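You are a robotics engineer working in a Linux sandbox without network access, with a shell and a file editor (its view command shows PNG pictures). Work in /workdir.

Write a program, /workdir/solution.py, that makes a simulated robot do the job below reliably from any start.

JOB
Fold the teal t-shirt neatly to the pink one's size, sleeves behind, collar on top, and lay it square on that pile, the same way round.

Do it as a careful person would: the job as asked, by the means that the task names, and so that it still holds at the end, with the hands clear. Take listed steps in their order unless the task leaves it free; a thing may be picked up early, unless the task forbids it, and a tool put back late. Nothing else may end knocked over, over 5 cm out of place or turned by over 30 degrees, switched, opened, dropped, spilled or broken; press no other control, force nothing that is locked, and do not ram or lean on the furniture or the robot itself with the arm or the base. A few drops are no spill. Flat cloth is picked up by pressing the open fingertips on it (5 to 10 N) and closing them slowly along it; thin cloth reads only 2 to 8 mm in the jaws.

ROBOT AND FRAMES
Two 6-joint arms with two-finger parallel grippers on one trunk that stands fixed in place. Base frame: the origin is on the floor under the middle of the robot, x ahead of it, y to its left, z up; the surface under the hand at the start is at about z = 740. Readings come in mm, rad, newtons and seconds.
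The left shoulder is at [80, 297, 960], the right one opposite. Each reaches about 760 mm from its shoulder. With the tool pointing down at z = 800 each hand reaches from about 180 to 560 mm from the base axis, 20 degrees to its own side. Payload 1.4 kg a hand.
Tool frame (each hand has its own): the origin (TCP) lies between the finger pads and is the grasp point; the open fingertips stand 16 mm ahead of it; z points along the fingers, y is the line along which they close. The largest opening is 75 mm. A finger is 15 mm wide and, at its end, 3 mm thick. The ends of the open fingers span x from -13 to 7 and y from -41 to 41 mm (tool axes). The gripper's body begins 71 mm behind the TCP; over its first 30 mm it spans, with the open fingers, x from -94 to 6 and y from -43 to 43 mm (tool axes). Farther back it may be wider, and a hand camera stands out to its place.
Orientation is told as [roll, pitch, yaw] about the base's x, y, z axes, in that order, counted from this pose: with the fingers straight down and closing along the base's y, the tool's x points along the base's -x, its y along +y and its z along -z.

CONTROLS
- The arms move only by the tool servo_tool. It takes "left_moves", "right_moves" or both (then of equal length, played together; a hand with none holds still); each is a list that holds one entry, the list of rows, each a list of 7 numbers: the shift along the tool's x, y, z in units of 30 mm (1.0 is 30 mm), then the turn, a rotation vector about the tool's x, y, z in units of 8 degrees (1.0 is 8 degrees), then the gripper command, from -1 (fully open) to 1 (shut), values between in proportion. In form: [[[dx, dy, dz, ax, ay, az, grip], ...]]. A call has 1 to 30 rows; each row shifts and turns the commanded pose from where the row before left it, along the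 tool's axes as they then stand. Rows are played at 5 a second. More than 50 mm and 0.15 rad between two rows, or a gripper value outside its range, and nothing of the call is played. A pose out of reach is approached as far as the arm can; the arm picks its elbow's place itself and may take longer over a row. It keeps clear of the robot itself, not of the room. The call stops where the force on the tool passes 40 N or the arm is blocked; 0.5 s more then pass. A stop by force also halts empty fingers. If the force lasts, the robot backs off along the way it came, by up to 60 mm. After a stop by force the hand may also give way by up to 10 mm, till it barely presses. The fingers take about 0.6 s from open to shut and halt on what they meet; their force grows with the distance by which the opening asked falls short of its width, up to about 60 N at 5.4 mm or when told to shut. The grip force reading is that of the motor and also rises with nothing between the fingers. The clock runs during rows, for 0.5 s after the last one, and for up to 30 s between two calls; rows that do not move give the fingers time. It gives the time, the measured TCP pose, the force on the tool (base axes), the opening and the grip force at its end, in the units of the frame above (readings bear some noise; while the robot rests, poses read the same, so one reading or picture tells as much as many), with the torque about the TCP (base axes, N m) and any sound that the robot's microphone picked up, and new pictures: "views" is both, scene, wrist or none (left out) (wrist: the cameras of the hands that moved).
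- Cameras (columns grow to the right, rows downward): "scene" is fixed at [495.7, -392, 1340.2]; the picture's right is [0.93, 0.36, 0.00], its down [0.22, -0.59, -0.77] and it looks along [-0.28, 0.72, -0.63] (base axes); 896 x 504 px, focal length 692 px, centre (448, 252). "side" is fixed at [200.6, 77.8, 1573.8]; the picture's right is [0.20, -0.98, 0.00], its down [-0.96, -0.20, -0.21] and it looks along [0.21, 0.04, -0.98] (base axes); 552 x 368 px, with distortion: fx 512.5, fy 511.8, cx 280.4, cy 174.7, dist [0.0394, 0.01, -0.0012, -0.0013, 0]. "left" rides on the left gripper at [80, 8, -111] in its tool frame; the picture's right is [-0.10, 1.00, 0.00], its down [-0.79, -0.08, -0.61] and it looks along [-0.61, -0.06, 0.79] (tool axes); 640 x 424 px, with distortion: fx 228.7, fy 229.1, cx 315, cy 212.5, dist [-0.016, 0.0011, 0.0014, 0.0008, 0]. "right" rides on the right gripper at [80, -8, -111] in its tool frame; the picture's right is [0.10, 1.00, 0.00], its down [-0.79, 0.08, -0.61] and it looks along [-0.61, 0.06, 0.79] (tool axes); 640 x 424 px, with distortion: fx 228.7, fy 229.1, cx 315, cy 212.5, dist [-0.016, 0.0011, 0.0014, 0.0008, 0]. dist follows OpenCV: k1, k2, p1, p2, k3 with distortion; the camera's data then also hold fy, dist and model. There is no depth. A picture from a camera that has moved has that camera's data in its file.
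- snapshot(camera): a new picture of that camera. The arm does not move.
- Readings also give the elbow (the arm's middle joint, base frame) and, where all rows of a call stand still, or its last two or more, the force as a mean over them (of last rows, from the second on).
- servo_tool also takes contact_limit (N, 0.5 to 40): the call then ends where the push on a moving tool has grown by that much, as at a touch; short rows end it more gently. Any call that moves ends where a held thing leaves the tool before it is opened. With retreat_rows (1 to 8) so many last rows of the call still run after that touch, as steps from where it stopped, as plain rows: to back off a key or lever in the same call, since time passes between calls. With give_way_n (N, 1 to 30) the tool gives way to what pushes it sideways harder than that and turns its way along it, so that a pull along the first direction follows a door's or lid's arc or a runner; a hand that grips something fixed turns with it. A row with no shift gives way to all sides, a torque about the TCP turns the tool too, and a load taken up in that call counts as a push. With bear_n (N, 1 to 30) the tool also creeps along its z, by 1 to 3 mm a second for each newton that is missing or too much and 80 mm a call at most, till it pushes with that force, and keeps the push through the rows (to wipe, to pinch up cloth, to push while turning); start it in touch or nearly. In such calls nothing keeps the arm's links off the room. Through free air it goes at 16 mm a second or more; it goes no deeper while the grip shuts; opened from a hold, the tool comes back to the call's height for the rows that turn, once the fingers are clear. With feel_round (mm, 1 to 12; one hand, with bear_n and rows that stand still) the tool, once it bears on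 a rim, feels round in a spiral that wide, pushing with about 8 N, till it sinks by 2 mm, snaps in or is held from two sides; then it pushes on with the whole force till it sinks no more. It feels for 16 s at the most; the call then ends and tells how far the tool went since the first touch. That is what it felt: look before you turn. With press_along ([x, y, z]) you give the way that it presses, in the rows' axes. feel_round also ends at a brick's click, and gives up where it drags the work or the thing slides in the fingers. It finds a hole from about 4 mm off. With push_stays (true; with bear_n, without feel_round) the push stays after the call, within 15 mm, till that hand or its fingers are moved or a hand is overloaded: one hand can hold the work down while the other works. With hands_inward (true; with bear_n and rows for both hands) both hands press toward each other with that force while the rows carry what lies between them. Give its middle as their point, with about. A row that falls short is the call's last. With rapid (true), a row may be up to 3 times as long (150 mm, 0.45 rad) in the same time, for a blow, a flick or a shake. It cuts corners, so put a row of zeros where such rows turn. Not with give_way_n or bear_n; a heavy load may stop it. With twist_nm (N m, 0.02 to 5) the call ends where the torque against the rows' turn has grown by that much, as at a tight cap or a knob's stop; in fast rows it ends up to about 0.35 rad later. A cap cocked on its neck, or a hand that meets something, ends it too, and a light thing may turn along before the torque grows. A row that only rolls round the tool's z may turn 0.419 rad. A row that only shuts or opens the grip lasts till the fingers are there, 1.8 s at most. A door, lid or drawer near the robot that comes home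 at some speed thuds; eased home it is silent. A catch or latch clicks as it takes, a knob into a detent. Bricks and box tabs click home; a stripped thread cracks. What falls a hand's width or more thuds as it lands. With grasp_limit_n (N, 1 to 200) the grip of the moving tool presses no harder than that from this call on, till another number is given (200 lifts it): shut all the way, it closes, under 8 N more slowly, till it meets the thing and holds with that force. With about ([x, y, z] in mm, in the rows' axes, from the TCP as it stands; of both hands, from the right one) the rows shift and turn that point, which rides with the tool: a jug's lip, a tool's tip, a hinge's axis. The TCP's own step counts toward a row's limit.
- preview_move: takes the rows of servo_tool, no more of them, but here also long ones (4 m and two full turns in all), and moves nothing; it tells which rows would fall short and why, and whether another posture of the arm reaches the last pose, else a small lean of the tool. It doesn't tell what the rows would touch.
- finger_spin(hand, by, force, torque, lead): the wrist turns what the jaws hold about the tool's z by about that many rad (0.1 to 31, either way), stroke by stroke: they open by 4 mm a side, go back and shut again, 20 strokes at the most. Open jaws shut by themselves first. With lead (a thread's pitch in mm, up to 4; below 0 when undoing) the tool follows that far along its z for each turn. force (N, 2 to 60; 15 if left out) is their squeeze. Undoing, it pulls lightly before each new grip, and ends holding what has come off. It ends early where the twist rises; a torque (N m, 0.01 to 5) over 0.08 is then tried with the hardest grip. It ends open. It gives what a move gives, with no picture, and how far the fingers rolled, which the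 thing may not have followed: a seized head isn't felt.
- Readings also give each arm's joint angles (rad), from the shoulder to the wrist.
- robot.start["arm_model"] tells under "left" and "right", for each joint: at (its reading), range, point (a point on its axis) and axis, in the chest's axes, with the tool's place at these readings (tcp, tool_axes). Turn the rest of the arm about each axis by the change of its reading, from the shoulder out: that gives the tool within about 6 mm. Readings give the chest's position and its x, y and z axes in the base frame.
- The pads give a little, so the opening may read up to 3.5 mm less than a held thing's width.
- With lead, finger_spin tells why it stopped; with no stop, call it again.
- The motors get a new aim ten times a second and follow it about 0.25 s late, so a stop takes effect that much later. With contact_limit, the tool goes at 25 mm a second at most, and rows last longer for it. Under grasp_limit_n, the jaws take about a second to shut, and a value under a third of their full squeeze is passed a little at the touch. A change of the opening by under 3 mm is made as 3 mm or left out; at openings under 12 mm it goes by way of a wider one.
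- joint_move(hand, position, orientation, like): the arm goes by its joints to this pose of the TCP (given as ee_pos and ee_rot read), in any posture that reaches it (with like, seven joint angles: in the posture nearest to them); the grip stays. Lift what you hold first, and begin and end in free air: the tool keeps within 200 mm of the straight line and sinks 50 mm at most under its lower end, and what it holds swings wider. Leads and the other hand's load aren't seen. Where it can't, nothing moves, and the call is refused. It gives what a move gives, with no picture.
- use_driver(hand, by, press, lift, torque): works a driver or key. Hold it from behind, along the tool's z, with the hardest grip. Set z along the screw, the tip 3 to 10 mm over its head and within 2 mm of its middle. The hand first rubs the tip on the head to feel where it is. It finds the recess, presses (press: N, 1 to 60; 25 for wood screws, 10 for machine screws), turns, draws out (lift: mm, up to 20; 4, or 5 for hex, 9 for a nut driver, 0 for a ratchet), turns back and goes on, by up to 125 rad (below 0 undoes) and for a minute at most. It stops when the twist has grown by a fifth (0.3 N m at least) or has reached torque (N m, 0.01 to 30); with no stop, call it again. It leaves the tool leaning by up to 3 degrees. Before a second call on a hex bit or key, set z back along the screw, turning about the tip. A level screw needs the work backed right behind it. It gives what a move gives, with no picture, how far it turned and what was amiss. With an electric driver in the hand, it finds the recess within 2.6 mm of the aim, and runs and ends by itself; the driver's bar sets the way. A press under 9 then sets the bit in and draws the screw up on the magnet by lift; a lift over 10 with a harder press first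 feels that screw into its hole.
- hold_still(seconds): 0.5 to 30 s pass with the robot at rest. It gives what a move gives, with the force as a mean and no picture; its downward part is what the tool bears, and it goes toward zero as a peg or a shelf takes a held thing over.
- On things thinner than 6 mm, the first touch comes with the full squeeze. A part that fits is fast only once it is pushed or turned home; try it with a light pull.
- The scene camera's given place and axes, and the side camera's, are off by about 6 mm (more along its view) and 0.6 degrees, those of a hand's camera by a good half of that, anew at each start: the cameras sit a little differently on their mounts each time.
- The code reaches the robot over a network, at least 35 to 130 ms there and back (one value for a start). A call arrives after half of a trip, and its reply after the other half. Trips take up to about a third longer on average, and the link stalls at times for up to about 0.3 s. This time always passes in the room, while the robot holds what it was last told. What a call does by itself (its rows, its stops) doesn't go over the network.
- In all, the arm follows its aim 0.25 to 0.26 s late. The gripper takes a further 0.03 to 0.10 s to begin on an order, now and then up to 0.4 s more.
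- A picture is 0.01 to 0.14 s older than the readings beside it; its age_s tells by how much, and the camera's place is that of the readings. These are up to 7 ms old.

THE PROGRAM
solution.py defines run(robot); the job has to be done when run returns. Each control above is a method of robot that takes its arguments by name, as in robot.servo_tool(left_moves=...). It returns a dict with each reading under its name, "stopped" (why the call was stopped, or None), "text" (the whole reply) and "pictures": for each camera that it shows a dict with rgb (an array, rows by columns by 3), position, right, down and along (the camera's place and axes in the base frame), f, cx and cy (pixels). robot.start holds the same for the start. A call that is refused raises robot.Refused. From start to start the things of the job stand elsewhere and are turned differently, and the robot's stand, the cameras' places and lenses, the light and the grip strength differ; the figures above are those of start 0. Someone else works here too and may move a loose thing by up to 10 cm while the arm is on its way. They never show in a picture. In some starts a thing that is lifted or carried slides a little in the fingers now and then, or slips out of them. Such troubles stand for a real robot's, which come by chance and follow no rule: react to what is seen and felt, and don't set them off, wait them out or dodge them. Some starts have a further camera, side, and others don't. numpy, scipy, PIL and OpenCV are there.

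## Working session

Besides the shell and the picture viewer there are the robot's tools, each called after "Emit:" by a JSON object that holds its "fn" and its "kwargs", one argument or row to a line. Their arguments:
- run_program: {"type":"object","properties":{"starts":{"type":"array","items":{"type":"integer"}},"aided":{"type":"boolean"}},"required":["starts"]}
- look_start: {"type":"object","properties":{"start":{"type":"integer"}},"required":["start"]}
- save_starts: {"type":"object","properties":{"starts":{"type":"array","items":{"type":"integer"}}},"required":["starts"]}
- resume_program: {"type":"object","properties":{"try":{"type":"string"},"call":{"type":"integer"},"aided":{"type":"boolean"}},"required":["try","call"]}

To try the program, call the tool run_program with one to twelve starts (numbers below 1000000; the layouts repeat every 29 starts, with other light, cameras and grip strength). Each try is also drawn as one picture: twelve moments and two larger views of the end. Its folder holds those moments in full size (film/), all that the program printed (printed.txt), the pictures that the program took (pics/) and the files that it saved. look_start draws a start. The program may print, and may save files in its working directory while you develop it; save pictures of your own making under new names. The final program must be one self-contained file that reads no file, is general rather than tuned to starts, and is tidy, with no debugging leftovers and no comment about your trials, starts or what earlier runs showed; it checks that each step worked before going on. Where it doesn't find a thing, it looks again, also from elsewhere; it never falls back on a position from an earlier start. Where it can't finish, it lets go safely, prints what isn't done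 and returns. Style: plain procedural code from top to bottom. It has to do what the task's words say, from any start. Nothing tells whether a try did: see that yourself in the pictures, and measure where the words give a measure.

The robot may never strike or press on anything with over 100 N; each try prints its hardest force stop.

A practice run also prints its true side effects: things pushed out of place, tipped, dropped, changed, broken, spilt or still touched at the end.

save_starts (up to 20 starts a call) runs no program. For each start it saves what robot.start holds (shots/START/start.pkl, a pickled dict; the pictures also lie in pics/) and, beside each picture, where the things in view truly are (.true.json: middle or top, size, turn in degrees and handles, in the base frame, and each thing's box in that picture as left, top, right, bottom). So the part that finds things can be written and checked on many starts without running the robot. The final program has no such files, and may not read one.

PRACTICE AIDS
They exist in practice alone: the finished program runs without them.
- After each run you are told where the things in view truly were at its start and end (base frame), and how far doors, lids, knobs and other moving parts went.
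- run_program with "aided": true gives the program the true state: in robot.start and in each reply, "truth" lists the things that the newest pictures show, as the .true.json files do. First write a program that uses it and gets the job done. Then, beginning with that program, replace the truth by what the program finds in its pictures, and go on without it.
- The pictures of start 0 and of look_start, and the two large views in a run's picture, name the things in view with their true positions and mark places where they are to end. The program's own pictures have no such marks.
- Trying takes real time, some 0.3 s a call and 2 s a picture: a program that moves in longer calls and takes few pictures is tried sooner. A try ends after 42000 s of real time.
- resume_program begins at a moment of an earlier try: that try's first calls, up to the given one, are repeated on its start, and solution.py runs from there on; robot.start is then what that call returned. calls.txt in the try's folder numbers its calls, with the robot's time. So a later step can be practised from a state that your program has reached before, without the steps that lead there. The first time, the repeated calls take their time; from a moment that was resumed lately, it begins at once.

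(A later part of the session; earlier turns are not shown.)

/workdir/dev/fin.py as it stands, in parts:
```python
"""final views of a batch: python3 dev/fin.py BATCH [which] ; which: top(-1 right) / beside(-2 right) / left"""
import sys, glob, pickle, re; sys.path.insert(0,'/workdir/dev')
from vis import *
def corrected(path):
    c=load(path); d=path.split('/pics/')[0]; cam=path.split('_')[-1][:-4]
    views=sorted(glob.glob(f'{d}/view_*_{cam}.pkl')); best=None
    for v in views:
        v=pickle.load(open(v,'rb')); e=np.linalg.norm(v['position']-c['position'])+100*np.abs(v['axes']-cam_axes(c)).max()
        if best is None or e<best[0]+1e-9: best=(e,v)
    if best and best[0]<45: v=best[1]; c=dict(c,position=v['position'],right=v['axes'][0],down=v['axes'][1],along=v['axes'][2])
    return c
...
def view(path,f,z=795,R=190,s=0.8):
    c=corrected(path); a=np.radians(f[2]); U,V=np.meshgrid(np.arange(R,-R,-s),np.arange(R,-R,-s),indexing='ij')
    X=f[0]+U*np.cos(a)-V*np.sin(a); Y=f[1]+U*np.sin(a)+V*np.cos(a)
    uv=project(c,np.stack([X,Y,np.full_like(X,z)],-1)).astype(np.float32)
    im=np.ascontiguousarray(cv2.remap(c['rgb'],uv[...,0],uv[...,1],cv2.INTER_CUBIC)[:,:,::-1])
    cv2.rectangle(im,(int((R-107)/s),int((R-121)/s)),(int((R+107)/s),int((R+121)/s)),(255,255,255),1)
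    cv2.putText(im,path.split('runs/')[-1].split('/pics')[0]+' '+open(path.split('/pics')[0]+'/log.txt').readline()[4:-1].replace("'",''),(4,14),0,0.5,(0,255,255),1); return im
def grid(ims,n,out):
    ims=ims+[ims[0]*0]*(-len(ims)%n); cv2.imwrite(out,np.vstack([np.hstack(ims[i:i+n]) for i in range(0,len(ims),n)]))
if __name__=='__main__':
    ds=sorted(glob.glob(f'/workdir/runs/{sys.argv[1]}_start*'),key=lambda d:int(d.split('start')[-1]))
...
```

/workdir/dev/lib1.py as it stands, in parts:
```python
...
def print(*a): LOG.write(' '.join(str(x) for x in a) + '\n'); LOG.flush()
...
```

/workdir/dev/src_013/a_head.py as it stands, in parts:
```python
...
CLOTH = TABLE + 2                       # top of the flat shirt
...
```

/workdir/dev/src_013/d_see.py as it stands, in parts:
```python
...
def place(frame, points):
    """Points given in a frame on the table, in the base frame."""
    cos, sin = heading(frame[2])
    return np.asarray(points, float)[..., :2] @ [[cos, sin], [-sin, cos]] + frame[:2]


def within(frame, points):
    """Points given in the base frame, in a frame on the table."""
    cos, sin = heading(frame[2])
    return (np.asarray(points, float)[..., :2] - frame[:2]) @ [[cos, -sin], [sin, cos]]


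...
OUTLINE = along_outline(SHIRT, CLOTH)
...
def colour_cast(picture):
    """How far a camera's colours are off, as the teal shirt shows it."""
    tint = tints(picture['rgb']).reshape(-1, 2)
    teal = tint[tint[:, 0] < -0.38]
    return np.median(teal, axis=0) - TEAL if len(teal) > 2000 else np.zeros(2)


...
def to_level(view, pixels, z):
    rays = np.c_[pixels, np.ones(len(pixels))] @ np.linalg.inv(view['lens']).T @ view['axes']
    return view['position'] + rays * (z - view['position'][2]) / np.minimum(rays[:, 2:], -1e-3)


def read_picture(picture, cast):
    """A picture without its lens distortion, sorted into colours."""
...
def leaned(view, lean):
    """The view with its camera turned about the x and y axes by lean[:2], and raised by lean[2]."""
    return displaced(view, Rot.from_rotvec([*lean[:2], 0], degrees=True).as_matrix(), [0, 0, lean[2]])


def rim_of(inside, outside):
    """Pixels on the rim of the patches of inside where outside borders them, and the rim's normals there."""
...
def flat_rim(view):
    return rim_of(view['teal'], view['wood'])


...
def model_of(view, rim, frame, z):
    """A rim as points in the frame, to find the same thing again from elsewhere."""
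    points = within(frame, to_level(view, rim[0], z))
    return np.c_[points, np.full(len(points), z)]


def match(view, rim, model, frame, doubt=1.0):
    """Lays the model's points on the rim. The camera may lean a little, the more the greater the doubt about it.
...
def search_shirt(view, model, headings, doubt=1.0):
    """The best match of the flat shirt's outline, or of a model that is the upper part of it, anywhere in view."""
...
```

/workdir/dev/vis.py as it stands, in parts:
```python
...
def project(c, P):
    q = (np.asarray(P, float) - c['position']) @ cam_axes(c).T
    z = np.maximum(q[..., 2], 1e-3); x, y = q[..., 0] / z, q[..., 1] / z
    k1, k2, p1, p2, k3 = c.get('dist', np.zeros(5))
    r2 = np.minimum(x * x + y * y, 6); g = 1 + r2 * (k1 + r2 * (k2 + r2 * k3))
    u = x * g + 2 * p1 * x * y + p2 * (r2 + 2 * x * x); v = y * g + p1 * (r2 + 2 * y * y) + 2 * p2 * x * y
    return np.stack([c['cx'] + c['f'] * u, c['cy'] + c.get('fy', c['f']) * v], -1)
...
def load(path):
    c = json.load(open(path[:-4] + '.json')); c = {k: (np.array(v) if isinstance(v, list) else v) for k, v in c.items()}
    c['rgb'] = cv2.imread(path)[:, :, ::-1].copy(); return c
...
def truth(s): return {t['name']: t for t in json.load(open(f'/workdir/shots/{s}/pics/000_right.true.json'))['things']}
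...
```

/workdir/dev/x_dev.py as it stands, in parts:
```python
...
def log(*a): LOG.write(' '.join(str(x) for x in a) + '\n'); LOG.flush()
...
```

View /tmp/m.png

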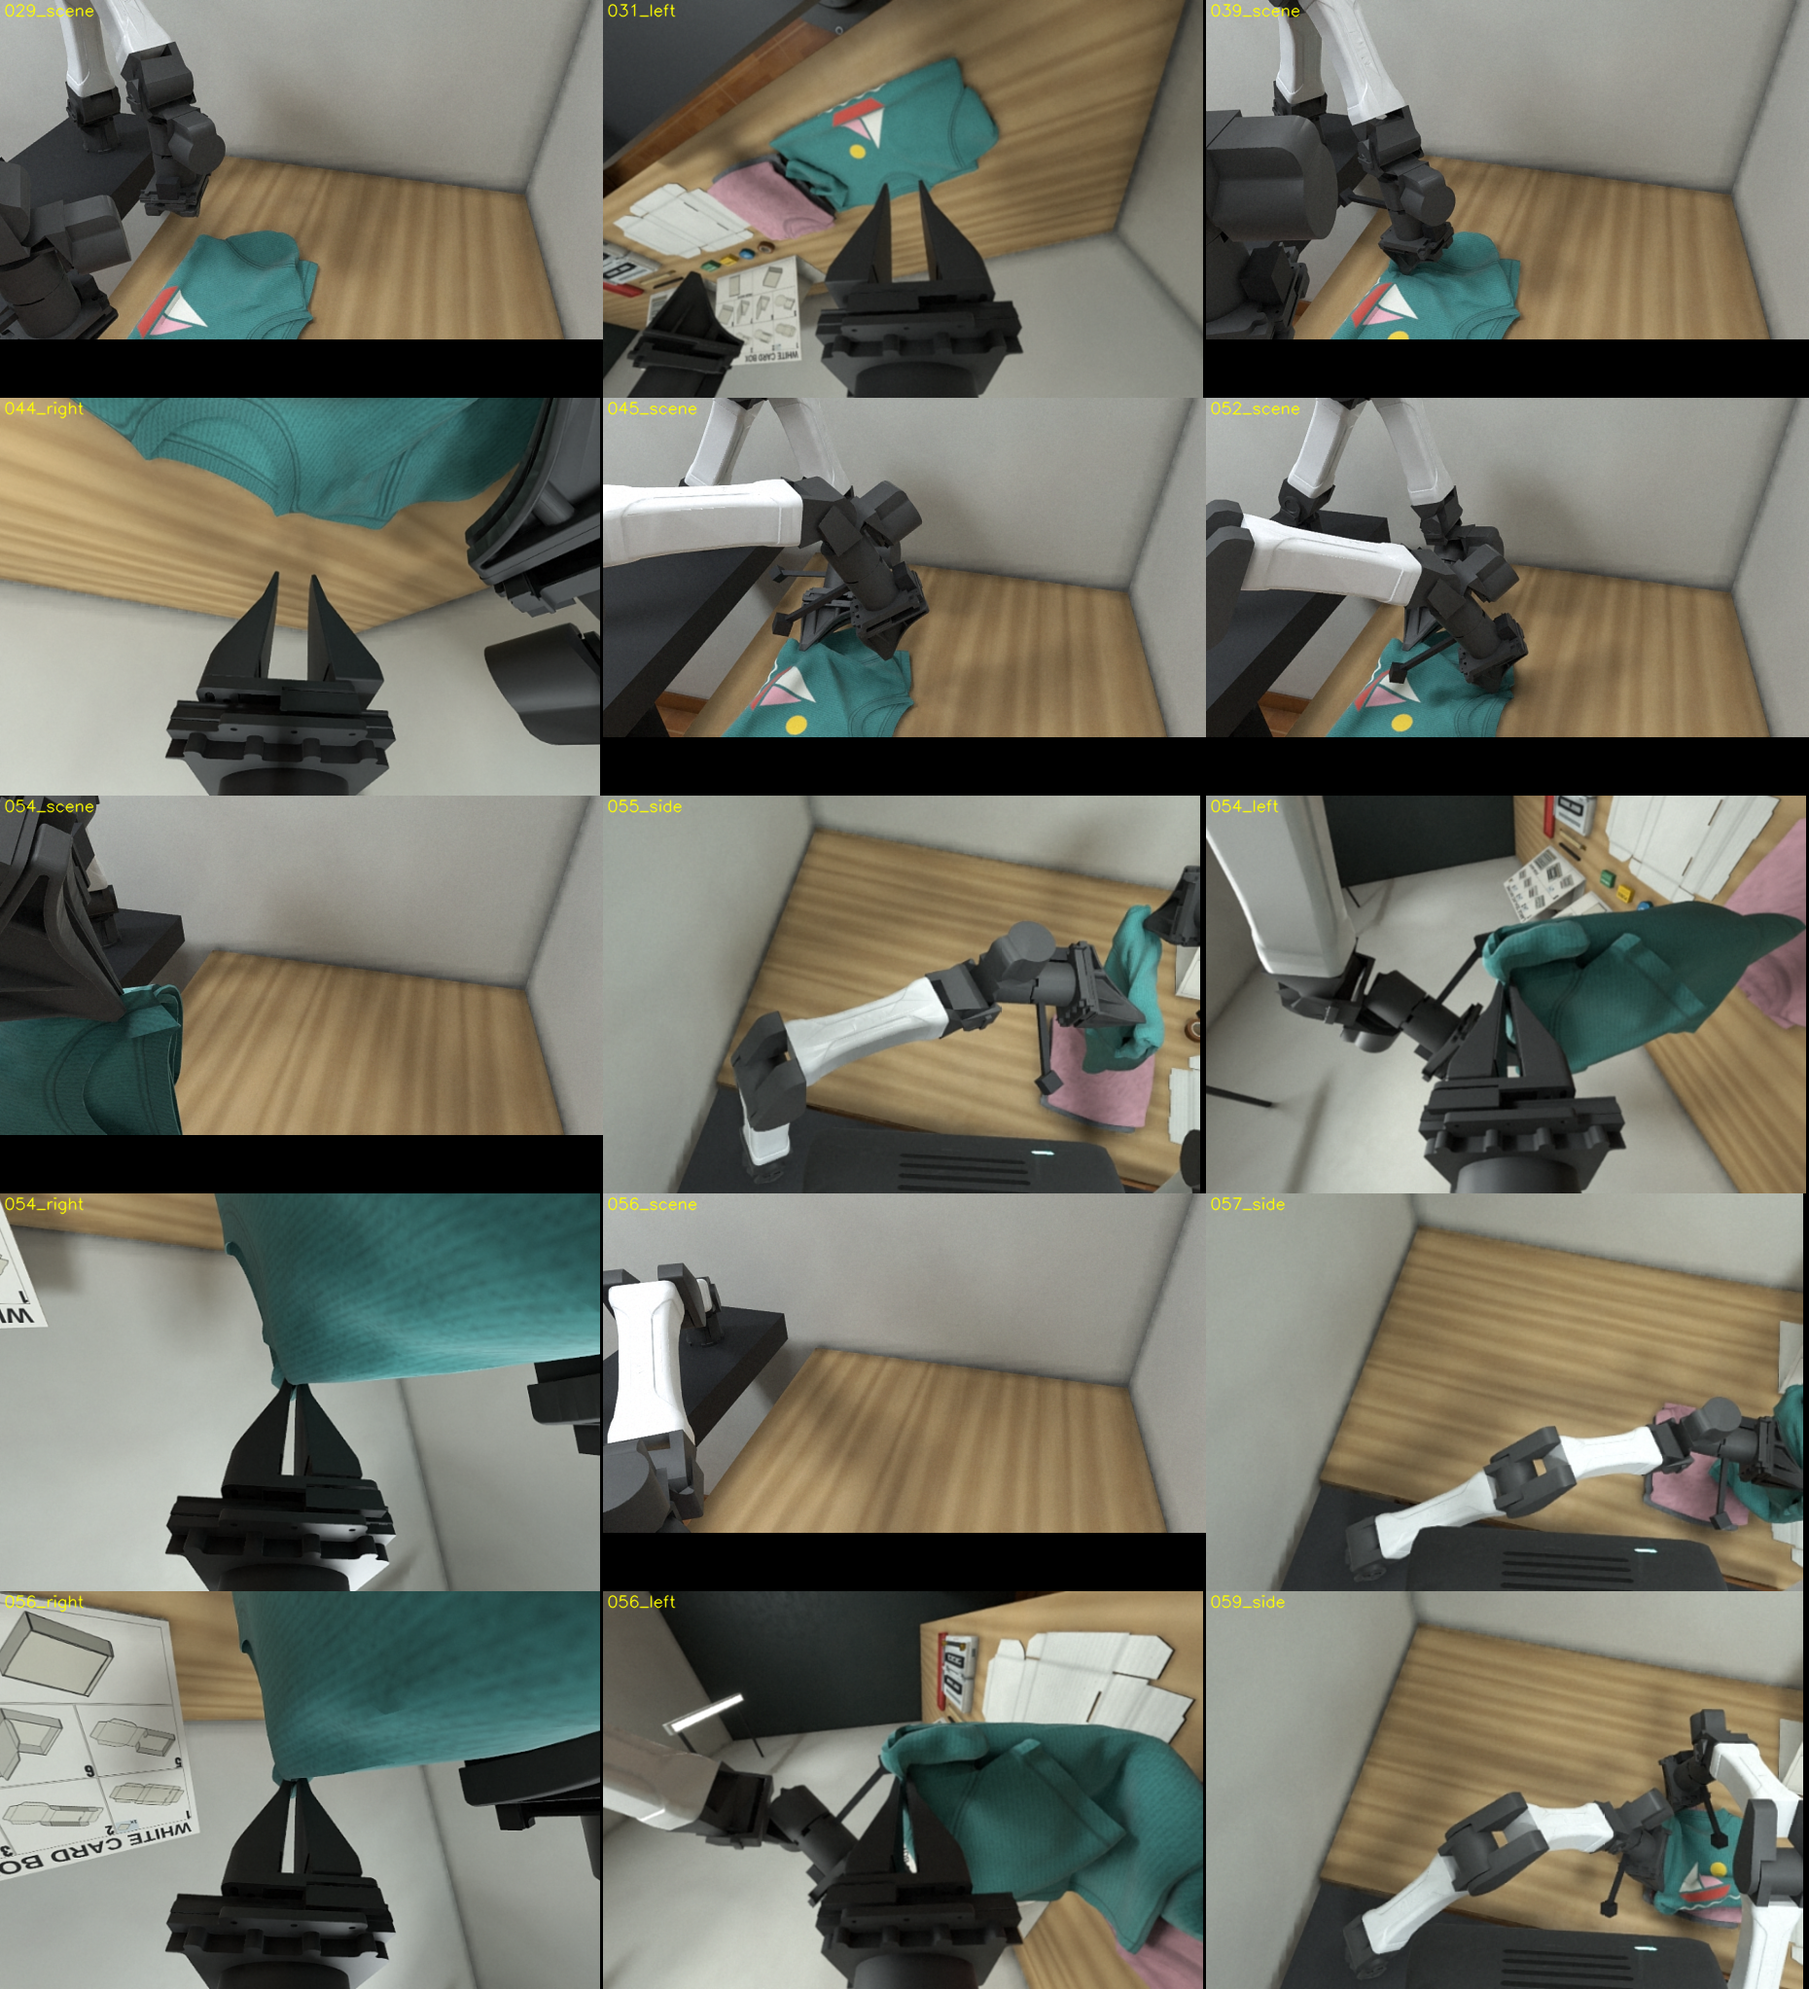

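```bash
cd /workdir; cat > dev/trk.py <<'EOF'
import sys,re,glob,ast,numpy as np
np.set_printoptions(precision=0,suppress=True,linewidth=220)
for d in sorted(glob.glob(f'/workdir/runs/{sys.argv[1]}_start*'),key=lambda d:int(d.split('start')[-1])):
    L=open(d+'/log.txt').read().split('\n'); T=[]
    for l in L:
        m=re.match(r'\s+TRUE (\[\[.*?\]\]) (\[.*?\]) ',l)
        if m: T.append(np.array(ast.literal_eval(m[1])+[ast.literal_eval(m[2])]))
    tip=lambda name,h:[np.array(re.search(r'\[(.*?)\]',l)[1].split(),float) for l in L if name in l and re.search(r't=[\d.]+ '+h,l)]
    l=tip('take_side/pinch/set_f','l')[0]; r=tip('take_side/pinch/set_f','r')[0]
    print(d.split('/')[-1],'neck',T[2][4,:2],T[3][4,:2]-T[2][4,:2],T[4][4,:2]-T[3][4,:2],'hemL',T[2][0,:2]-T[2][4,:2],'hemR',T[2][1,:2]-T[2][4,:2],'L-neck',l[:2]-T[2][4,:2],'R-neck',r[:2]-T[4][4,:2], 'hang hemR',T[5][1]-T[5][4],'slvR',T[5][2]-T[5][4])
    print('     ',[re.sub(r'\s+',' ',l[20:]) for l in L if 'match take_side' in l])
EOF
python3 dev/trk.py 013
for s in 4 8 9 11 13 17 18 20 23 25 27 28; do ls runs/013_start$s/pics/*_side.png | sed -n 3p; done > /tmp/l.txt; python3 - <<'EOF'
import cv2,numpy as np
ims=[]
for f in open('/tmp/l.txt').read().split():
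    im=cv2.imread('/workdir/'+f)[60:330,330:552]; im=cv2.resize(im,None,fx=1.45,fy=1.45,interpolation=cv2.INTER_CUBIC); cv2.putText(im,f.split('/')[1],(4,14),0,0.5,(0,255,255),1); ims.append(im)
cv2.imwrite('/tmp/m.png',np.vstack([np.hstack(ims[:6]),np.hstack(ims[6:])]))
EOF
```

```text
013_start4 neck [527. -18.] [-3.  6.] [-6. 37.] hemL [-11. 195.] hemR [ -22. -136.] L-neck [-201.  113.] R-neck [-30.  74.] hang hemR [  -1.   10. -167.] slvR [-105.  -23. -265.]
      ['frame [298.5 -6.8 -0.3] moved [ 8.5 -10.7 -0.3] lean [-0. -0.1 0.4] met 0.44 502', 'frame [276.2 17.6 -1.9] moved [-22.3 24.5 -1.5] lean [ 0. -0. 0.] met 0.33 415']
013_start8 neck [512.  18.] [-2.  6.] [-10.  34.] hemL [  1. 175.] hemR [ -19. -174.] L-neck [-197.  115.] R-neck [-21.  66.] hang hemR [ -11.    9. -186.] slvR [-124.  -44. -253.]
      ['frame [284.7 31.2 -3.2] moved [-5.3 7.3 -3.2] lean [-0. -0.1 0.2] met 0.49 527', 'frame [263.7 63.3 -5.8] moved [-21. 32.1 -2.6] lean [ 0. -0. 0.3] met 0.37 481']
013_start9 neck [519.  16.] [-2.  3.] [-10.  34.] hemL [-57. 160.] hemR [ -23. -172.] L-neck [-216.   96.] R-neck [-38.  65.] hang hemR [  -3.    6. -183.] slvR [ -83.  -16. -274.]
      ['frame [283.7 3.8 2.8] moved [-6.3 -9.9 2.8] lean [ 0. -0. -0.] met 0.51 510', 'frame [265.7 38.2 2. ] moved [-18. 34.4 -0.8] lean [-0. -0. -0.5] met 0.32 473']
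013_start11 neck [529.  -3.] [-1.  4.] [-11.  34.] hemL [-31. 178.] hemR [ -22. -161.] L-neck [-212.  108.] R-neck [-34.  73.] hang hemR [ -20.   -5. -183.] slvR [-107.  -56. -258.]
      ['frame [292.7 1.9 0.3] moved [ 2.7 -4.1 0.3] lean [-0. -0. 0.2] met 0.55 506', 'frame [272.2 39.8 -4.2] moved [-20.5 37.9 -4.5] lean [-0. -0. 0.] met 0.30 464']
013_start13 neck [529.  15.] [-2.  6.] [-9. 31.] hemL [ -1. 166.] hemR [  -7. -181.] L-neck [-208.   94.] R-neck [-29.  62.] hang hemR [ -22.   -3. -192.] slvR [-118.  -61. -255.]
      ['frame [297.6 3.7 0.8] moved [ 7.6 -10.4 0.8] lean [ 0.1 -0. -0.1] met 0.58 519', 'frame [273.1 39.7 -0.6] moved [-24.5 36. -1.3] lean [-0. -0. 0.1] met 0.42 494']
013_start17 neck [507. -22.] [0. 4.] [-12.  33.] hemL [-11. 174.] hemR [ -55. -170.] L-neck [-202.  117.] R-neck [-28.  70.] hang hemR [  -7.    2. -190.] slvR [ -65.  -36. -279.]
      ['frame [273.3 -7.6 -3.6] moved [-16.7 -6.5 -3.6] lean [-0. -0.1 0.4] met 0.37 512', 'frame [250.4 35.8 -6.8] moved [-22.9 43.4 -3.1] lean [-0. -0. 0.1] met 0.25 457']
013_start18 neck [523.  25.] [-2.  4.] [-9. 30.] hemL [-17. 171.] hemR [ -22. -188.] L-neck [-211.   91.] R-neck [-37.  65.] hang hemR [  -7.    3. -195.] slvR [ -67.  -60. -274.]
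      ['frame [290.6 11.5 2.1] moved [ 0.6 -8.2 2.1] lean [ 0. -0. -0.] met 0.60 556', 'frame [271.3 18.4 6.6] moved [-19.3 6.9 4.5] lean [ 0. -0. 0.2] met 0.59 493']
013_start20 neck [511.  -9.] [-3.  5.] [-10.  34.] hemL [-23. 182.] hemR [  -4. -172.] L-neck [-208.   85.] R-neck [-33.  59.] hang hemR [  25.    7. -177.] slvR [ -44.  -24. -285.]
      ['frame [284. -28.8 4. ] moved [ -6. -18.8 4. ] lean [-0. -0. 0.3] met 0.55 515', 'frame [260.6 13.2 0. ] moved [-23.3 42. -4. ] lean [ 0. -0. 0.4] met 0.34 533']
013_start23 neck [504.  12.] [-1.  4.] [-11.  31.] hemL [-33. 146.] hemR [ -26. -180.] L-neck [-199.   79.] R-neck [-22.  52.] hang hemR [ -44.   53. -202.] slvR [ -46.  -49. -281.]
      ['frame [283.5 -14.6 2.2] moved [-6.5 -7.4 2.2] lean [-0. -0. 0.2] met 0.43 496', 'frame [260.5 10.4 0.9] moved [-23.1 25. -1.3] lean [-0. -0. 0.] met 0.45 407']
013_start25 neck [517. -11.] [-3.  6.] [-8. 35.] hemL [-30. 193.] hemR [ -17. -152.] L-neck [-205.   91.] R-neck [-26.  58.] hang hemR [  14.    1. -166.] slvR [ -64.  -26. -281.]
      ['frame [291.1 -21.5 0.8] moved [ 1.1 -11.5 0.8] lean [ 0. -0. -0.] met 0.58 545', 'frame [263.7 13.3 -1.6] moved [-27.4 34.8 -2.4] lean [-0. -0. -0.1] met 0.33 406']
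013_start27 neck [532. -18.] [-1.  4.] [-15.  39.] hemL [ -2. 176.] hemR [ -12. -176.] L-neck [-204.  101.] R-neck [-27.  62.] hang hemR [ -23.  -11. -189.] slvR [-120.  -44. -252.]
      ['frame [299.3 -17.1 -0.4] moved [ 9.3 -7.1 -0.4] lean [ 0. -0. -0.1] met 0.57 459', 'frame [277.7 8.8 -5.2] moved [-21.6 25.9 -4.8] lean [-0. -0. 0.3] met 0.38 520']
013_start28 neck [524.  17.] [-1.  4.] [-12.  34.] hemL [-15. 177.] hemR [ -11. -181.] L-neck [-214.   96.] R-neck [-36.  63.] hang hemR [   3.    0. -190.] slvR [ -63.  -65. -272.]
      ['frame [287.3 10.4 1. ] moved [-2.7 -4.8 1. ] lean [ 0.1 -0. -0.4] met 0.58 508', 'frame [259.9 45.9 -1.4] moved [-27.4 35.5 -2.5] lean [-0. -0. 0.1] met 0.35 426']
```

View /tmp/m.png

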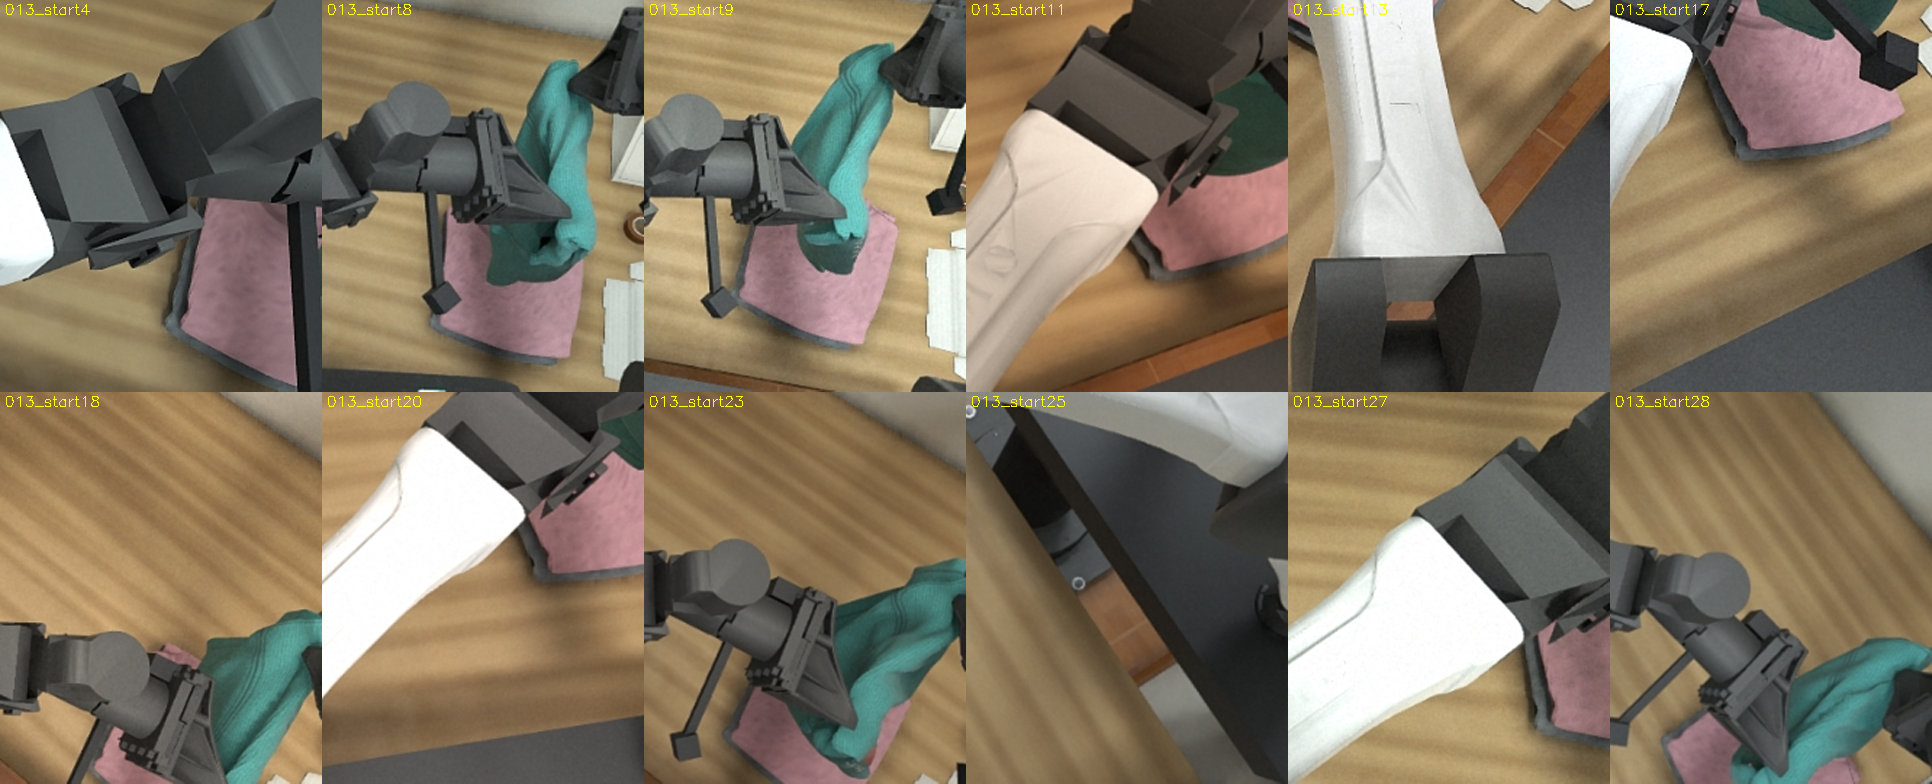

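```bash
cd /workdir; cat > dev/half.py <<'EOF'
"""rectified views of the halved shirt: left overview and right close view"""
import sys,re; sys.path.insert(0,'/workdir/dev')
from fin import *
def rect(path,ctr,R=(130,170),s=0.75,z=746):
    c=corrected(path); X,Y=np.meshgrid(np.arange(R[0],-R[0],-s)+ctr[0],np.arange(R[1],-R[1],-s)+ctr[1],indexing='ij')
    uv=project(c,np.stack([X,Y,np.full_like(X,z)],-1)).astype(np.float32)
    im=np.ascontiguousarray(cv2.remap(c['rgb'],uv[...,0],uv[...,1],cv2.INTER_CUBIC)[:,:,::-1]); cv2.putText(im,path.split('runs/')[-1],(4,14),0,0.45,(0,255,255),1); return im
if __name__=='__main__':
    ds=sorted(glob.glob(f'/workdir/runs/{sys.argv[1]}_start*'),key=lambda d:int(d.split('start')[-1])); A=[];B=[]
    for d in ds:
        pics=sorted(glob.glob(d+'/pics/*.png')); 
        solo=lambda cam:[p for p in pics if p.endswith(cam+'.png') and sum(q.split('/')[-1][:3]==p.split('/')[-1][:3] for q in pics)==1]
        l=[p for p in solo('left') if int(p.split('/')[-1][:3])>25][0]; r=[p for p in solo('right') if p>l][0]
        A.append(rect(l,(410,10),(170,270),1.15)); B.append(rect(r,(490,70),(90,170),0.73))
    grid(A,4,'/tmp/a.png'); grid(B,4,'/tmp/b.png')
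EOF
python3 dev/half.py 013
```

```text
(no output)
```

View /tmp/a.png

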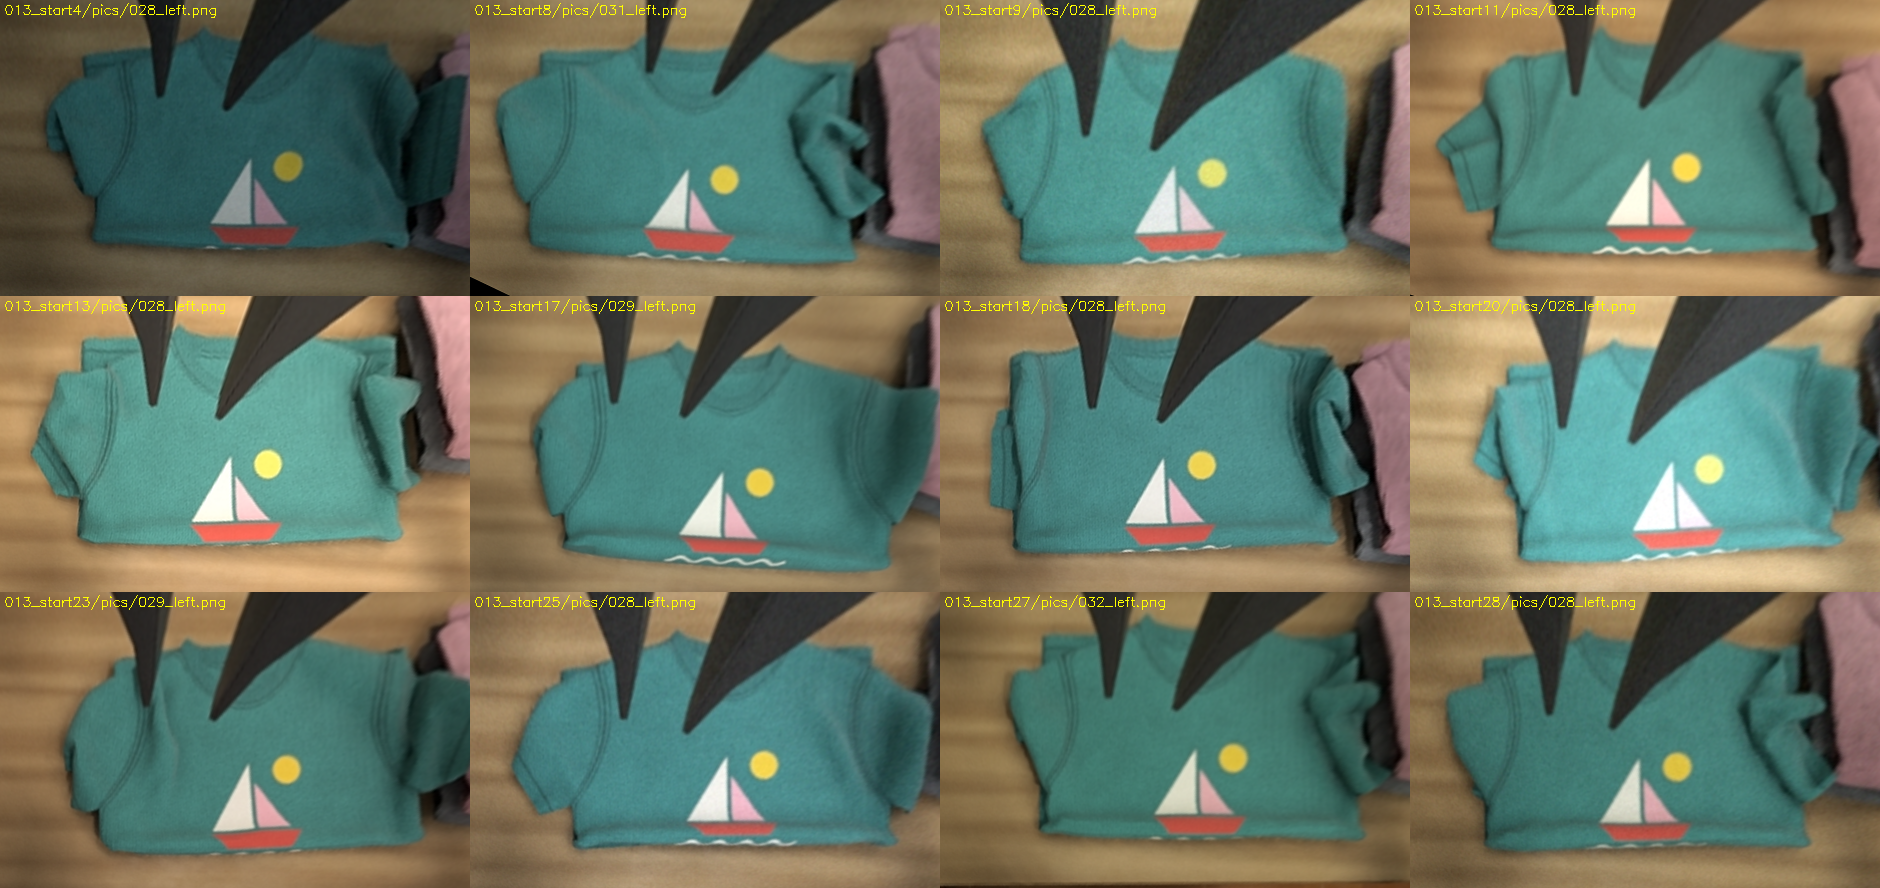

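View /tmp/b.png

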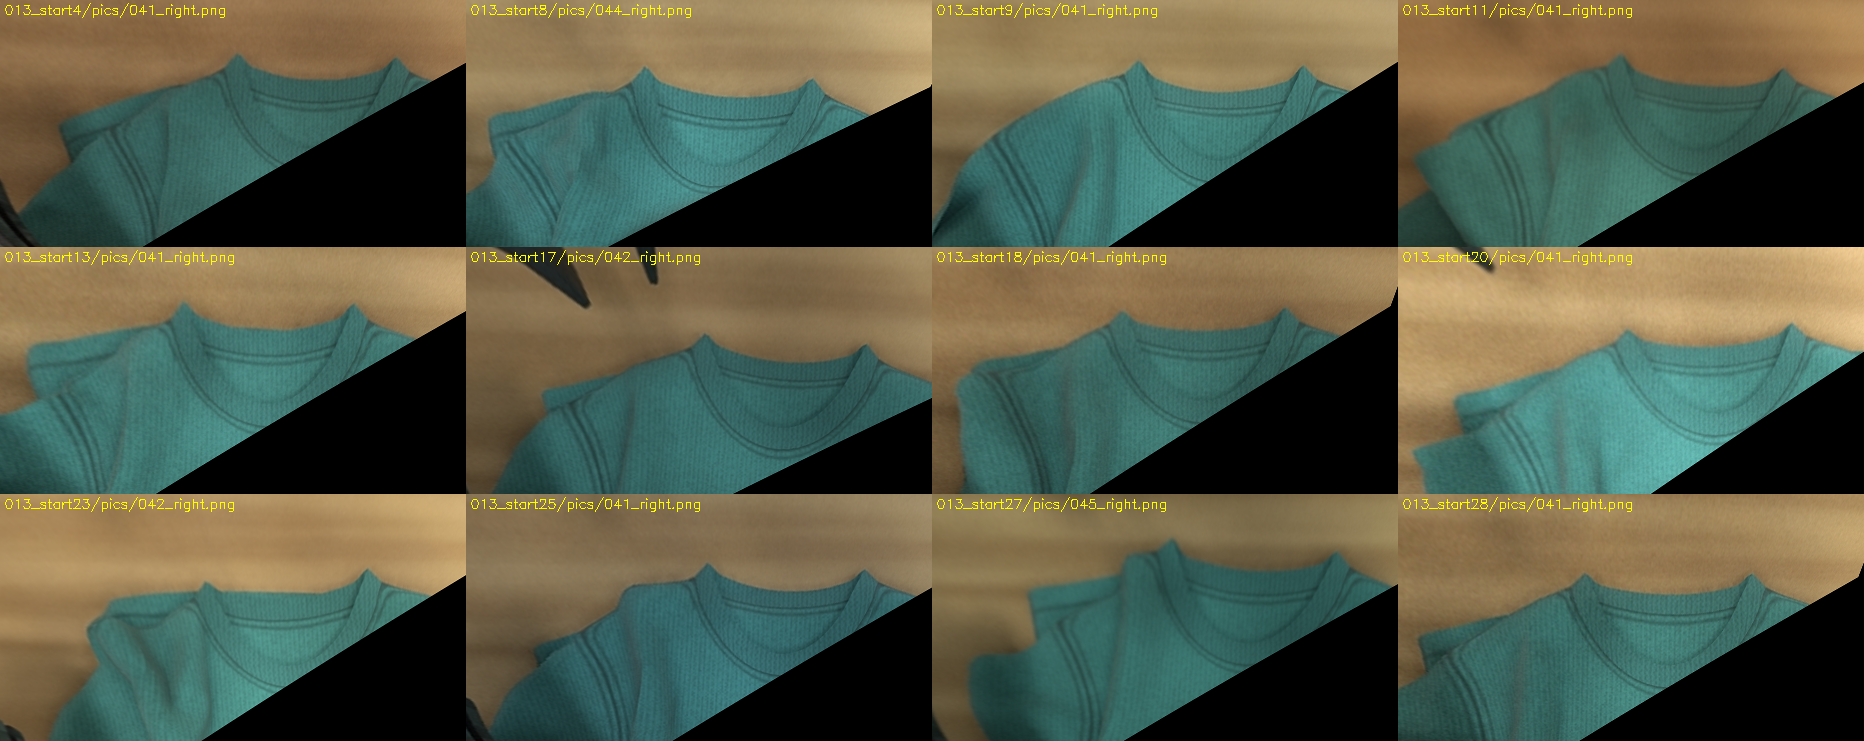

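```bash
cd /workdir; cat > dev/land.py <<'EOF'
import sys,re,glob,ast,numpy as np
sys.path.insert(0,'/workdir/dev')
from vis import truth
np.set_printoptions(precision=0,suppress=True,linewidth=240)
def pile(s):
    t=[v for k,v in truth(s%29).items() if 'pink' in k][0]; return t
for d in sorted(glob.glob(f'/workdir/runs/{sys.argv[1]}_start*'),key=lambda d:int(d.split('start')[-1])):
    L=open(d+'/log.txt').read().split('\n'); T=[]
    for l in L:
        m=re.match(r'\s+TRUE (\[\[.*?\]\]) (\[.*?\]) ',l)
        if m: T.append(np.array(ast.literal_eval(m[1])+[ast.literal_eval(m[2])]))
    f=np.array(re.search(r"'frame': array\(\[(.*?)\]",[l for l in L if '= find_pile' in l][-1]).group(1).split(','),float)
    a=np.radians(f[2]); R=np.array([[np.cos(a),-np.sin(a)],[np.sin(a),np.cos(a)]])
    w=lambda p:np.r_[(p[:2]-f[:2])@R,p[2]-781].round().astype(int).tolist()
    print(d.split('start')[-1],L[0][4:].replace("'",''),'| slvR',w(T[-5][2]),w(T[-4][2]),w(T[-1][2]),'hemR',w(T[-5][1]),w(T[-4][1]),w(T[-1][1]),'| hemL',w(T[-1][0]),'slvL',w(T[-1][3]),'neck',w(T[-1][4]))
EOF
python3 dev/land.py 013; python3 -c "
import sys; sys.path.insert(0,'dev')
from vis import *
for k,v in truth(8).items():
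    if 'shirt' in k or 'pile' in k: print(k,v)
"; cat /tmp/reach.py | head -20
```

```text
4 {SWING: 90, LAND: 45} | slvR [-9, -10, 76] [-28, -31, 2] [-30, -34, 1] hemR [91, 34, 174] [67, -93, 2] [70, -84, 2] | hemL [85, 21, 2] slvL [-4, -40, 2] neck [97, 4, 13]
8 {SWING: 110} | slvR [-32, 11, 77] [-21, -20, 1] [-21, -20, 1] hemR [80, 65, 144] [73, -38, 7] [70, -33, 2] | hemL [89, 17, 2] slvL [-21, -57, 23] neck [95, 21, 17]
9 {SWING: 120, LAND: 75} | slvR [32, 40, 47] [38, 35, 3] [37, 35, 1] hemR [106, 78, 138] [113, -36, 7] [114, -36, 2] | hemL [104, 40, 2] slvL [20, -39, 9] neck [117, 26, 7]
11 {SWING: 100, SPEED: 170} | slvR [-4, 15, 61] [-6, 18, 4] [-11, 18, 1] hemR [86, 60, 136] [81, -42, 2] [84, -35, 2] | hemL [106, 37, 2] slvL [20, -28, 12] neck [104, 21, 11]
13 {SWING: 110} | slvR [-24, 4, 51] [23, 2, 4] [17, 2, 1] hemR [78, 52, 114] [95, -55, 11] [90, -45, 2] | hemL [111, 29, 3] slvL [-2, -66, 9] neck [105, 24, 11]
17 {SWING: 110, LAND: 75} | slvR [50, 41, 57] [23, 37, 5] [20, 35, 1] hemR [100, 89, 146] [91, -11, 4] [96, -1, 2] | hemL [95, 41, 4] slvL [11, -45, 25] neck [109, 46, 2]
18 {SWING: 90} | slvR [38, 8, 59] [31, 15, 7] [32, 15, 2] hemR [105, 64, 138] [94, -28, 2] [94, -27, 2] | hemL [109, 41, 2] slvL [18, -46, 20] neck [110, 33, 3]
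20 {SWING: 110} | slvR [61, 33, 67] [61, 19, 8] [62, 20, 4] hemR [132, 58, 175] [129, -33, 0] [126, -34, -6] | hemL [83, 22, 2] slvL [21, 4, 17] neck [113, 42, 3]
23 {SWING: 110, WIDE: 140} | slvR [41, 6, 77] [25, -8, 1] [25, -8, 1] hemR [49, 107, 156] [43, -12, 7] [43, -10, 2] | hemL [93, 29, 2] slvL [-18, -58, 10] neck [101, 33, 17]
25 {SWING: 90, SPEED: 170} | slvR [41, 26, 67] [35, 6, 8] [37, 6, 4] hemR [116, 61, 182] [117, -66, 3] [112, -62, -6] | hemL [88, 30, 2] slvL [28, 7, 12] neck [108, 41, 9]
27 {SWING: 90, WIDE: 168} | slvR [-28, 14, 75] [-25, -22, 2] [-26, -24, 1] hemR [70, 43, 138] [59, -47, 2] [56, -38, 2] | hemL [101, 54, 2] slvL [1, -29, 2] neck [100, 25, 8]
28 {SWING: 76} | slvR [52, 2, 58] [54, 5, 7] [53, 5, 6] hemR [119, 66, 140] [111, -32, 2] [110, -26, 2] | hemL [99, 24, 2] slvL [4, -55, 13] neck [117, 39, 4]
teal t-shirt {'name': 'teal t-shirt', 'centre': [506.0, 202.0, 742.0], 'corners': [[245.0, 22.0, 743.0], [630.0, -74.0, 743.0], [635.0, 475.0, 743.0], [248.0, 386.0, 742.0]], 'top_z': 748.0, 'own_corners': [[248.0, 386.0, 742.0], [245.0, 22.0, 743.0], [630.0, -74.0, 743.0], [635.0, 475.0, 743.0]], 'lies_open': 1.0, 'neck': [730.0, 200.0, 742.0], 'box': [283, 87, 643, 307]}
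folded pink t-shirt {'name': 'folded pink t-shirt', 'centre': [404.0, -269.0, 771.0], 'size': [215.0, 244.0, 21.0], 'yaw': -92.0, 'tilt': 0, 'foot_top_z': [761.0, 781.0], 'box': [48, 109, 222, 241]}
folded grey t-shirt {'name': 'folded grey t-shirt', 'centre': [401.0, -268.0, 750.0], 'size': [215.0, 244.0, 21.0], 'yaw': -94.0, 'tilt': 0, 'foot_top_z': [738.0, 762.0], 'box': [67, 99, 230, 213]}
import json,glob,numpy as np
ns={}
for f in ('a_head','b_kin','c_move','d_see'): exec(open(f'/workdir/src/{f}.py').read(),ns)
globals().update(ns)
piles={}
for n in range(29):
    T={t['name']:t for f in glob.glob(f'/workdir/shots/{n}/pics/*.true.json') for t in json.load(open(f))['things']}
    p=T['folded pink t-shirt']; piles[n]=np.r_[p['centre'][:2],(p['yaw']+180)%180-90]
if __name__=='__main__':
  for n,f in sorted(piles.items(),key=lambda a:np.linalg.norm(place(a[1],(95,75))-MOUNT[LEFT][:2])):
    out=[]
    for u,v,z in ((95,75,800),(60,75,850),(-110,75,1020)):
        tip=np.r_[place(f,(u,v)),z]; o=outward(LEFT,tip); yaw=np.degrees(np.arctan2(o[1],o[0]))
        t=next((t for t in range(0,100) if room(LEFT,tip,tool_axes(yaw,t)[None])[0]>0.03),None)
        out.append((round(np.linalg.norm(tip[:2]-MOUNT[LEFT][:2])),round(yaw),t))
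    print(n,f,out)
```

```bash
cd /workdir; cat > dev/off.py <<'EOF'
"""offline access to a run's views"""
import sys,glob,re,pickle,json,ast; sys.path.insert(0,'/workdir/dev')
import vis, numpy as np, cv2
ns={}
for f in ('a_head','b_kin','c_move','d_see','e_job'): exec(open(f'/workdir/src/{f}.py').read(),ns)
globals().update({k:v for k,v in ns.items() if k[:2]!='__'})
np.set_printoptions(precision=1,suppress=True,linewidth=220)
def runs(b): return sorted(glob.glob(f'/workdir/runs/{b}_start*'),key=lambda d:int(d.split('start')[-1]))
def solo(d,cam):
    pics=sorted(glob.glob(d+'/pics/*.png')); n=lambda p:p.split('/')[-1][:3]
    return [p for p in pics if p.endswith(cam+'.png') and sum(n(q)==n(p) for q in pics)==1]
def get(path):
    d=path.split('/pics/')[0]; cam=path.split('_')[-1][:-4]
    c=vis.load(path); view=read_picture(c,colour_cast(vis.load(f'{d}/pics/000_{cam}.png')))
    k=solo(d,cam).index(path); v=pickle.load(open(sorted(glob.glob(f'{d}/view_*_{cam}.pkl'))[k],'rb'))
    view.update(v); view['rgb']=cv2.undistort(c['rgb'],view['lens'],np.array(c.get('dist',np.zeros(5)),float)); return view
def trues(d):
    T=[]
    for l in open(d+'/log.txt'):
        m=re.match(r'\s+TRUE (\[\[.*?\]\]) (\[.*?\]) ',l)
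        if m: T.append(np.array(ast.literal_eval(m[1])+[ast.literal_eval(m[2])]))
    return T
def logged(d,word): return [np.array(re.search(r'\[(.*?)\]',l)[1].split(),float) for l in open(d+'/log.txt') if word in l]
def tiles(ims,n,out):
    ims=ims+[ims[0]*0]*(-len(ims)%n); cv2.imwrite(out,np.vstack([np.hstack(ims[i:i+n]) for i in range(0,len(ims),n)]))
EOF
cat > /tmp/o1.py <<'EOF'
import sys; sys.path.insert(0,'/workdir/dev')
from off import *
COLLAR=OUTLINE[(OUTLINE[:,0]>475)]+[0,0,4]
for d in runs('013'):
    L=solo(d,'left'); R=solo(d,'right')
    v=get(L[0]); fr,lean,met=search_shirt(v,OUTLINE,[0],10); v=leaned(v,lean)
    rim=lambda v:rim_of(v['teal'],~v['teal'])
    m=model_of(v,rim(v),fr,CLOTH); m=m[(abs(m[:,1])<100)&(m[:,0]>290)&(m[:,0]<420)]
    v=get(L[2]); cr=logged(d,'match take_side')[0]
    top=np.r_[place(cr,(-253,0)),cr[2]]
    p,n=rim(v); w=within(top,to_level(v,p,CLOTH)); k=(abs(w[:,1])<100)&(w[:,0]>290)&(w[:,0]<385)
    f2,l2,met2=match(v,(p[k],n[k]),m+[0,0,4],top,0.1)
    T=trues(d); neck=T[2][4]
    v=get([r for r in R if r>L[2]][0]); g=np.r_[place(top,(-10,22)),top[2]]
    g=np.r_[place(g,(484,0)),g[2]]
    f3,l3,met3=match(v,flat_rim(v),COLLAR-[484,0,0],g,0.3)
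    print(d[-2:],len(m),'print-rect at grip',within(top,place(f2,(278,104)))-(278,104),'dh %.1f met %.2f'%(f2[2]-top[2],met2),'neck err rect',place(top,(484,0))-neck[:2],'print',place(f2,(484,0))-neck[:2],'| collar',f3-g,'met %.2f'%met3,'vs after-pinch true',f3[:2]-T[4][4,:2])
EOF
python3 /tmp/o1.py
```

```text
t4 153 print-rect at grip [-4.7 -3.8] dh 1.7 met 0.60 neck err rect [ 2.5 10. ] print [ 0.8 12.4] | collar [ 1.3 -5.  -0.9] met 1.00 vs after-pinch true [  2.9 -16. ]
t8 121 print-rect at grip [-2.4  0.3] dh 1.0 met 0.51 neck err rect [3.3 0.3] print [3.  4.4] | collar [ 1.9  6.5 -0.2] met 0.93 vs after-pinch true [  8.4 -10.7]
t9 128 print-rect at grip [4.9 0.5] dh -0.3 met 0.44 neck err rect [-4.6 -0.9] print [-0.2 -1.2] | collar [ 8.9 -8.7 -3.1] met 0.68 vs after-pinch true [  5.2 -25.1]
11 121 print-rect at grip [6.1 2.6] dh -1.5 met 0.48 neck err rect [-5.3  6.1] print [-1.9  3.4] | collar [ 2.5 -7.4 -4.6] met 0.78 vs after-pinch true [ -0.9 -17.4]
13 126 print-rect at grip [-3.6  6.3] dh 1.0 met 0.51 neck err rect [-0.4 -8.1] print [-2.4  1.8] | collar [ 0.8 11.4 -0.5] met 0.80 vs after-pinch true [  1.1 -11.8]
17 157 print-rect at grip [0.6 0.5] dh 2.0 met 0.51 neck err rect [-3.2 -0.1] print [1.4 7.2] | collar [-0.1  6.6  0. ] met 1.00 vs after-pinch true [ 0.1 -7.9]
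18 126 print-rect at grip [2.3 4.9] dh 0.4 met 0.37 neck err rect [-1.6 -5. ] print [1.3 1.5] | collar [ 6.9 -1.7 -1.2] met 1.00 vs after-pinch true [  5.5 -19.1]
20 107 print-rect at grip [4.6 0.1] dh -0.6 met 0.41 neck err rect [ 3.4 -3.7] print [ 7.1 -5.5] | collar [ 3.3  2.  -2.2] met 0.95 vs after-pinch true [  8.2 -19.5]
23 166 print-rect at grip [-3.9  0.9] dh 2.0 met 0.48 neck err rect [ 10.3 -17.7] print [ 9.7 -9.5] | collar [ 2.5 11.1 -0.6] met 0.77 vs after-pinch true [ 14. -20.]
25 128 print-rect at grip [-4.   2.9] dh 1.2 met 0.41 neck err rect [ 5.1 -7.3] print [3.2 0.1] | collar [-3.   2.7 -2.6] met 0.84 vs after-pinch true [  2.8 -23.7]
27 94 print-rect at grip [-2.1  1.2] dh 0.1 met 0.29 neck err rect [-1.7 -0.7] print [-3.7  0.7] | collar [ 2.6  0.7 -2.4] met 0.82 vs after-pinch true [  7.  -20.9]
28 87 print-rect at grip [-1.1  1.7] dh 0.2 met 0.31 neck err rect [-5.7 -2.6] print [-6.5 -0.1] | collar [-2.3  4.  -1.7] met 0.92 vs after-pinch true [ -5.4 -14.7]
```

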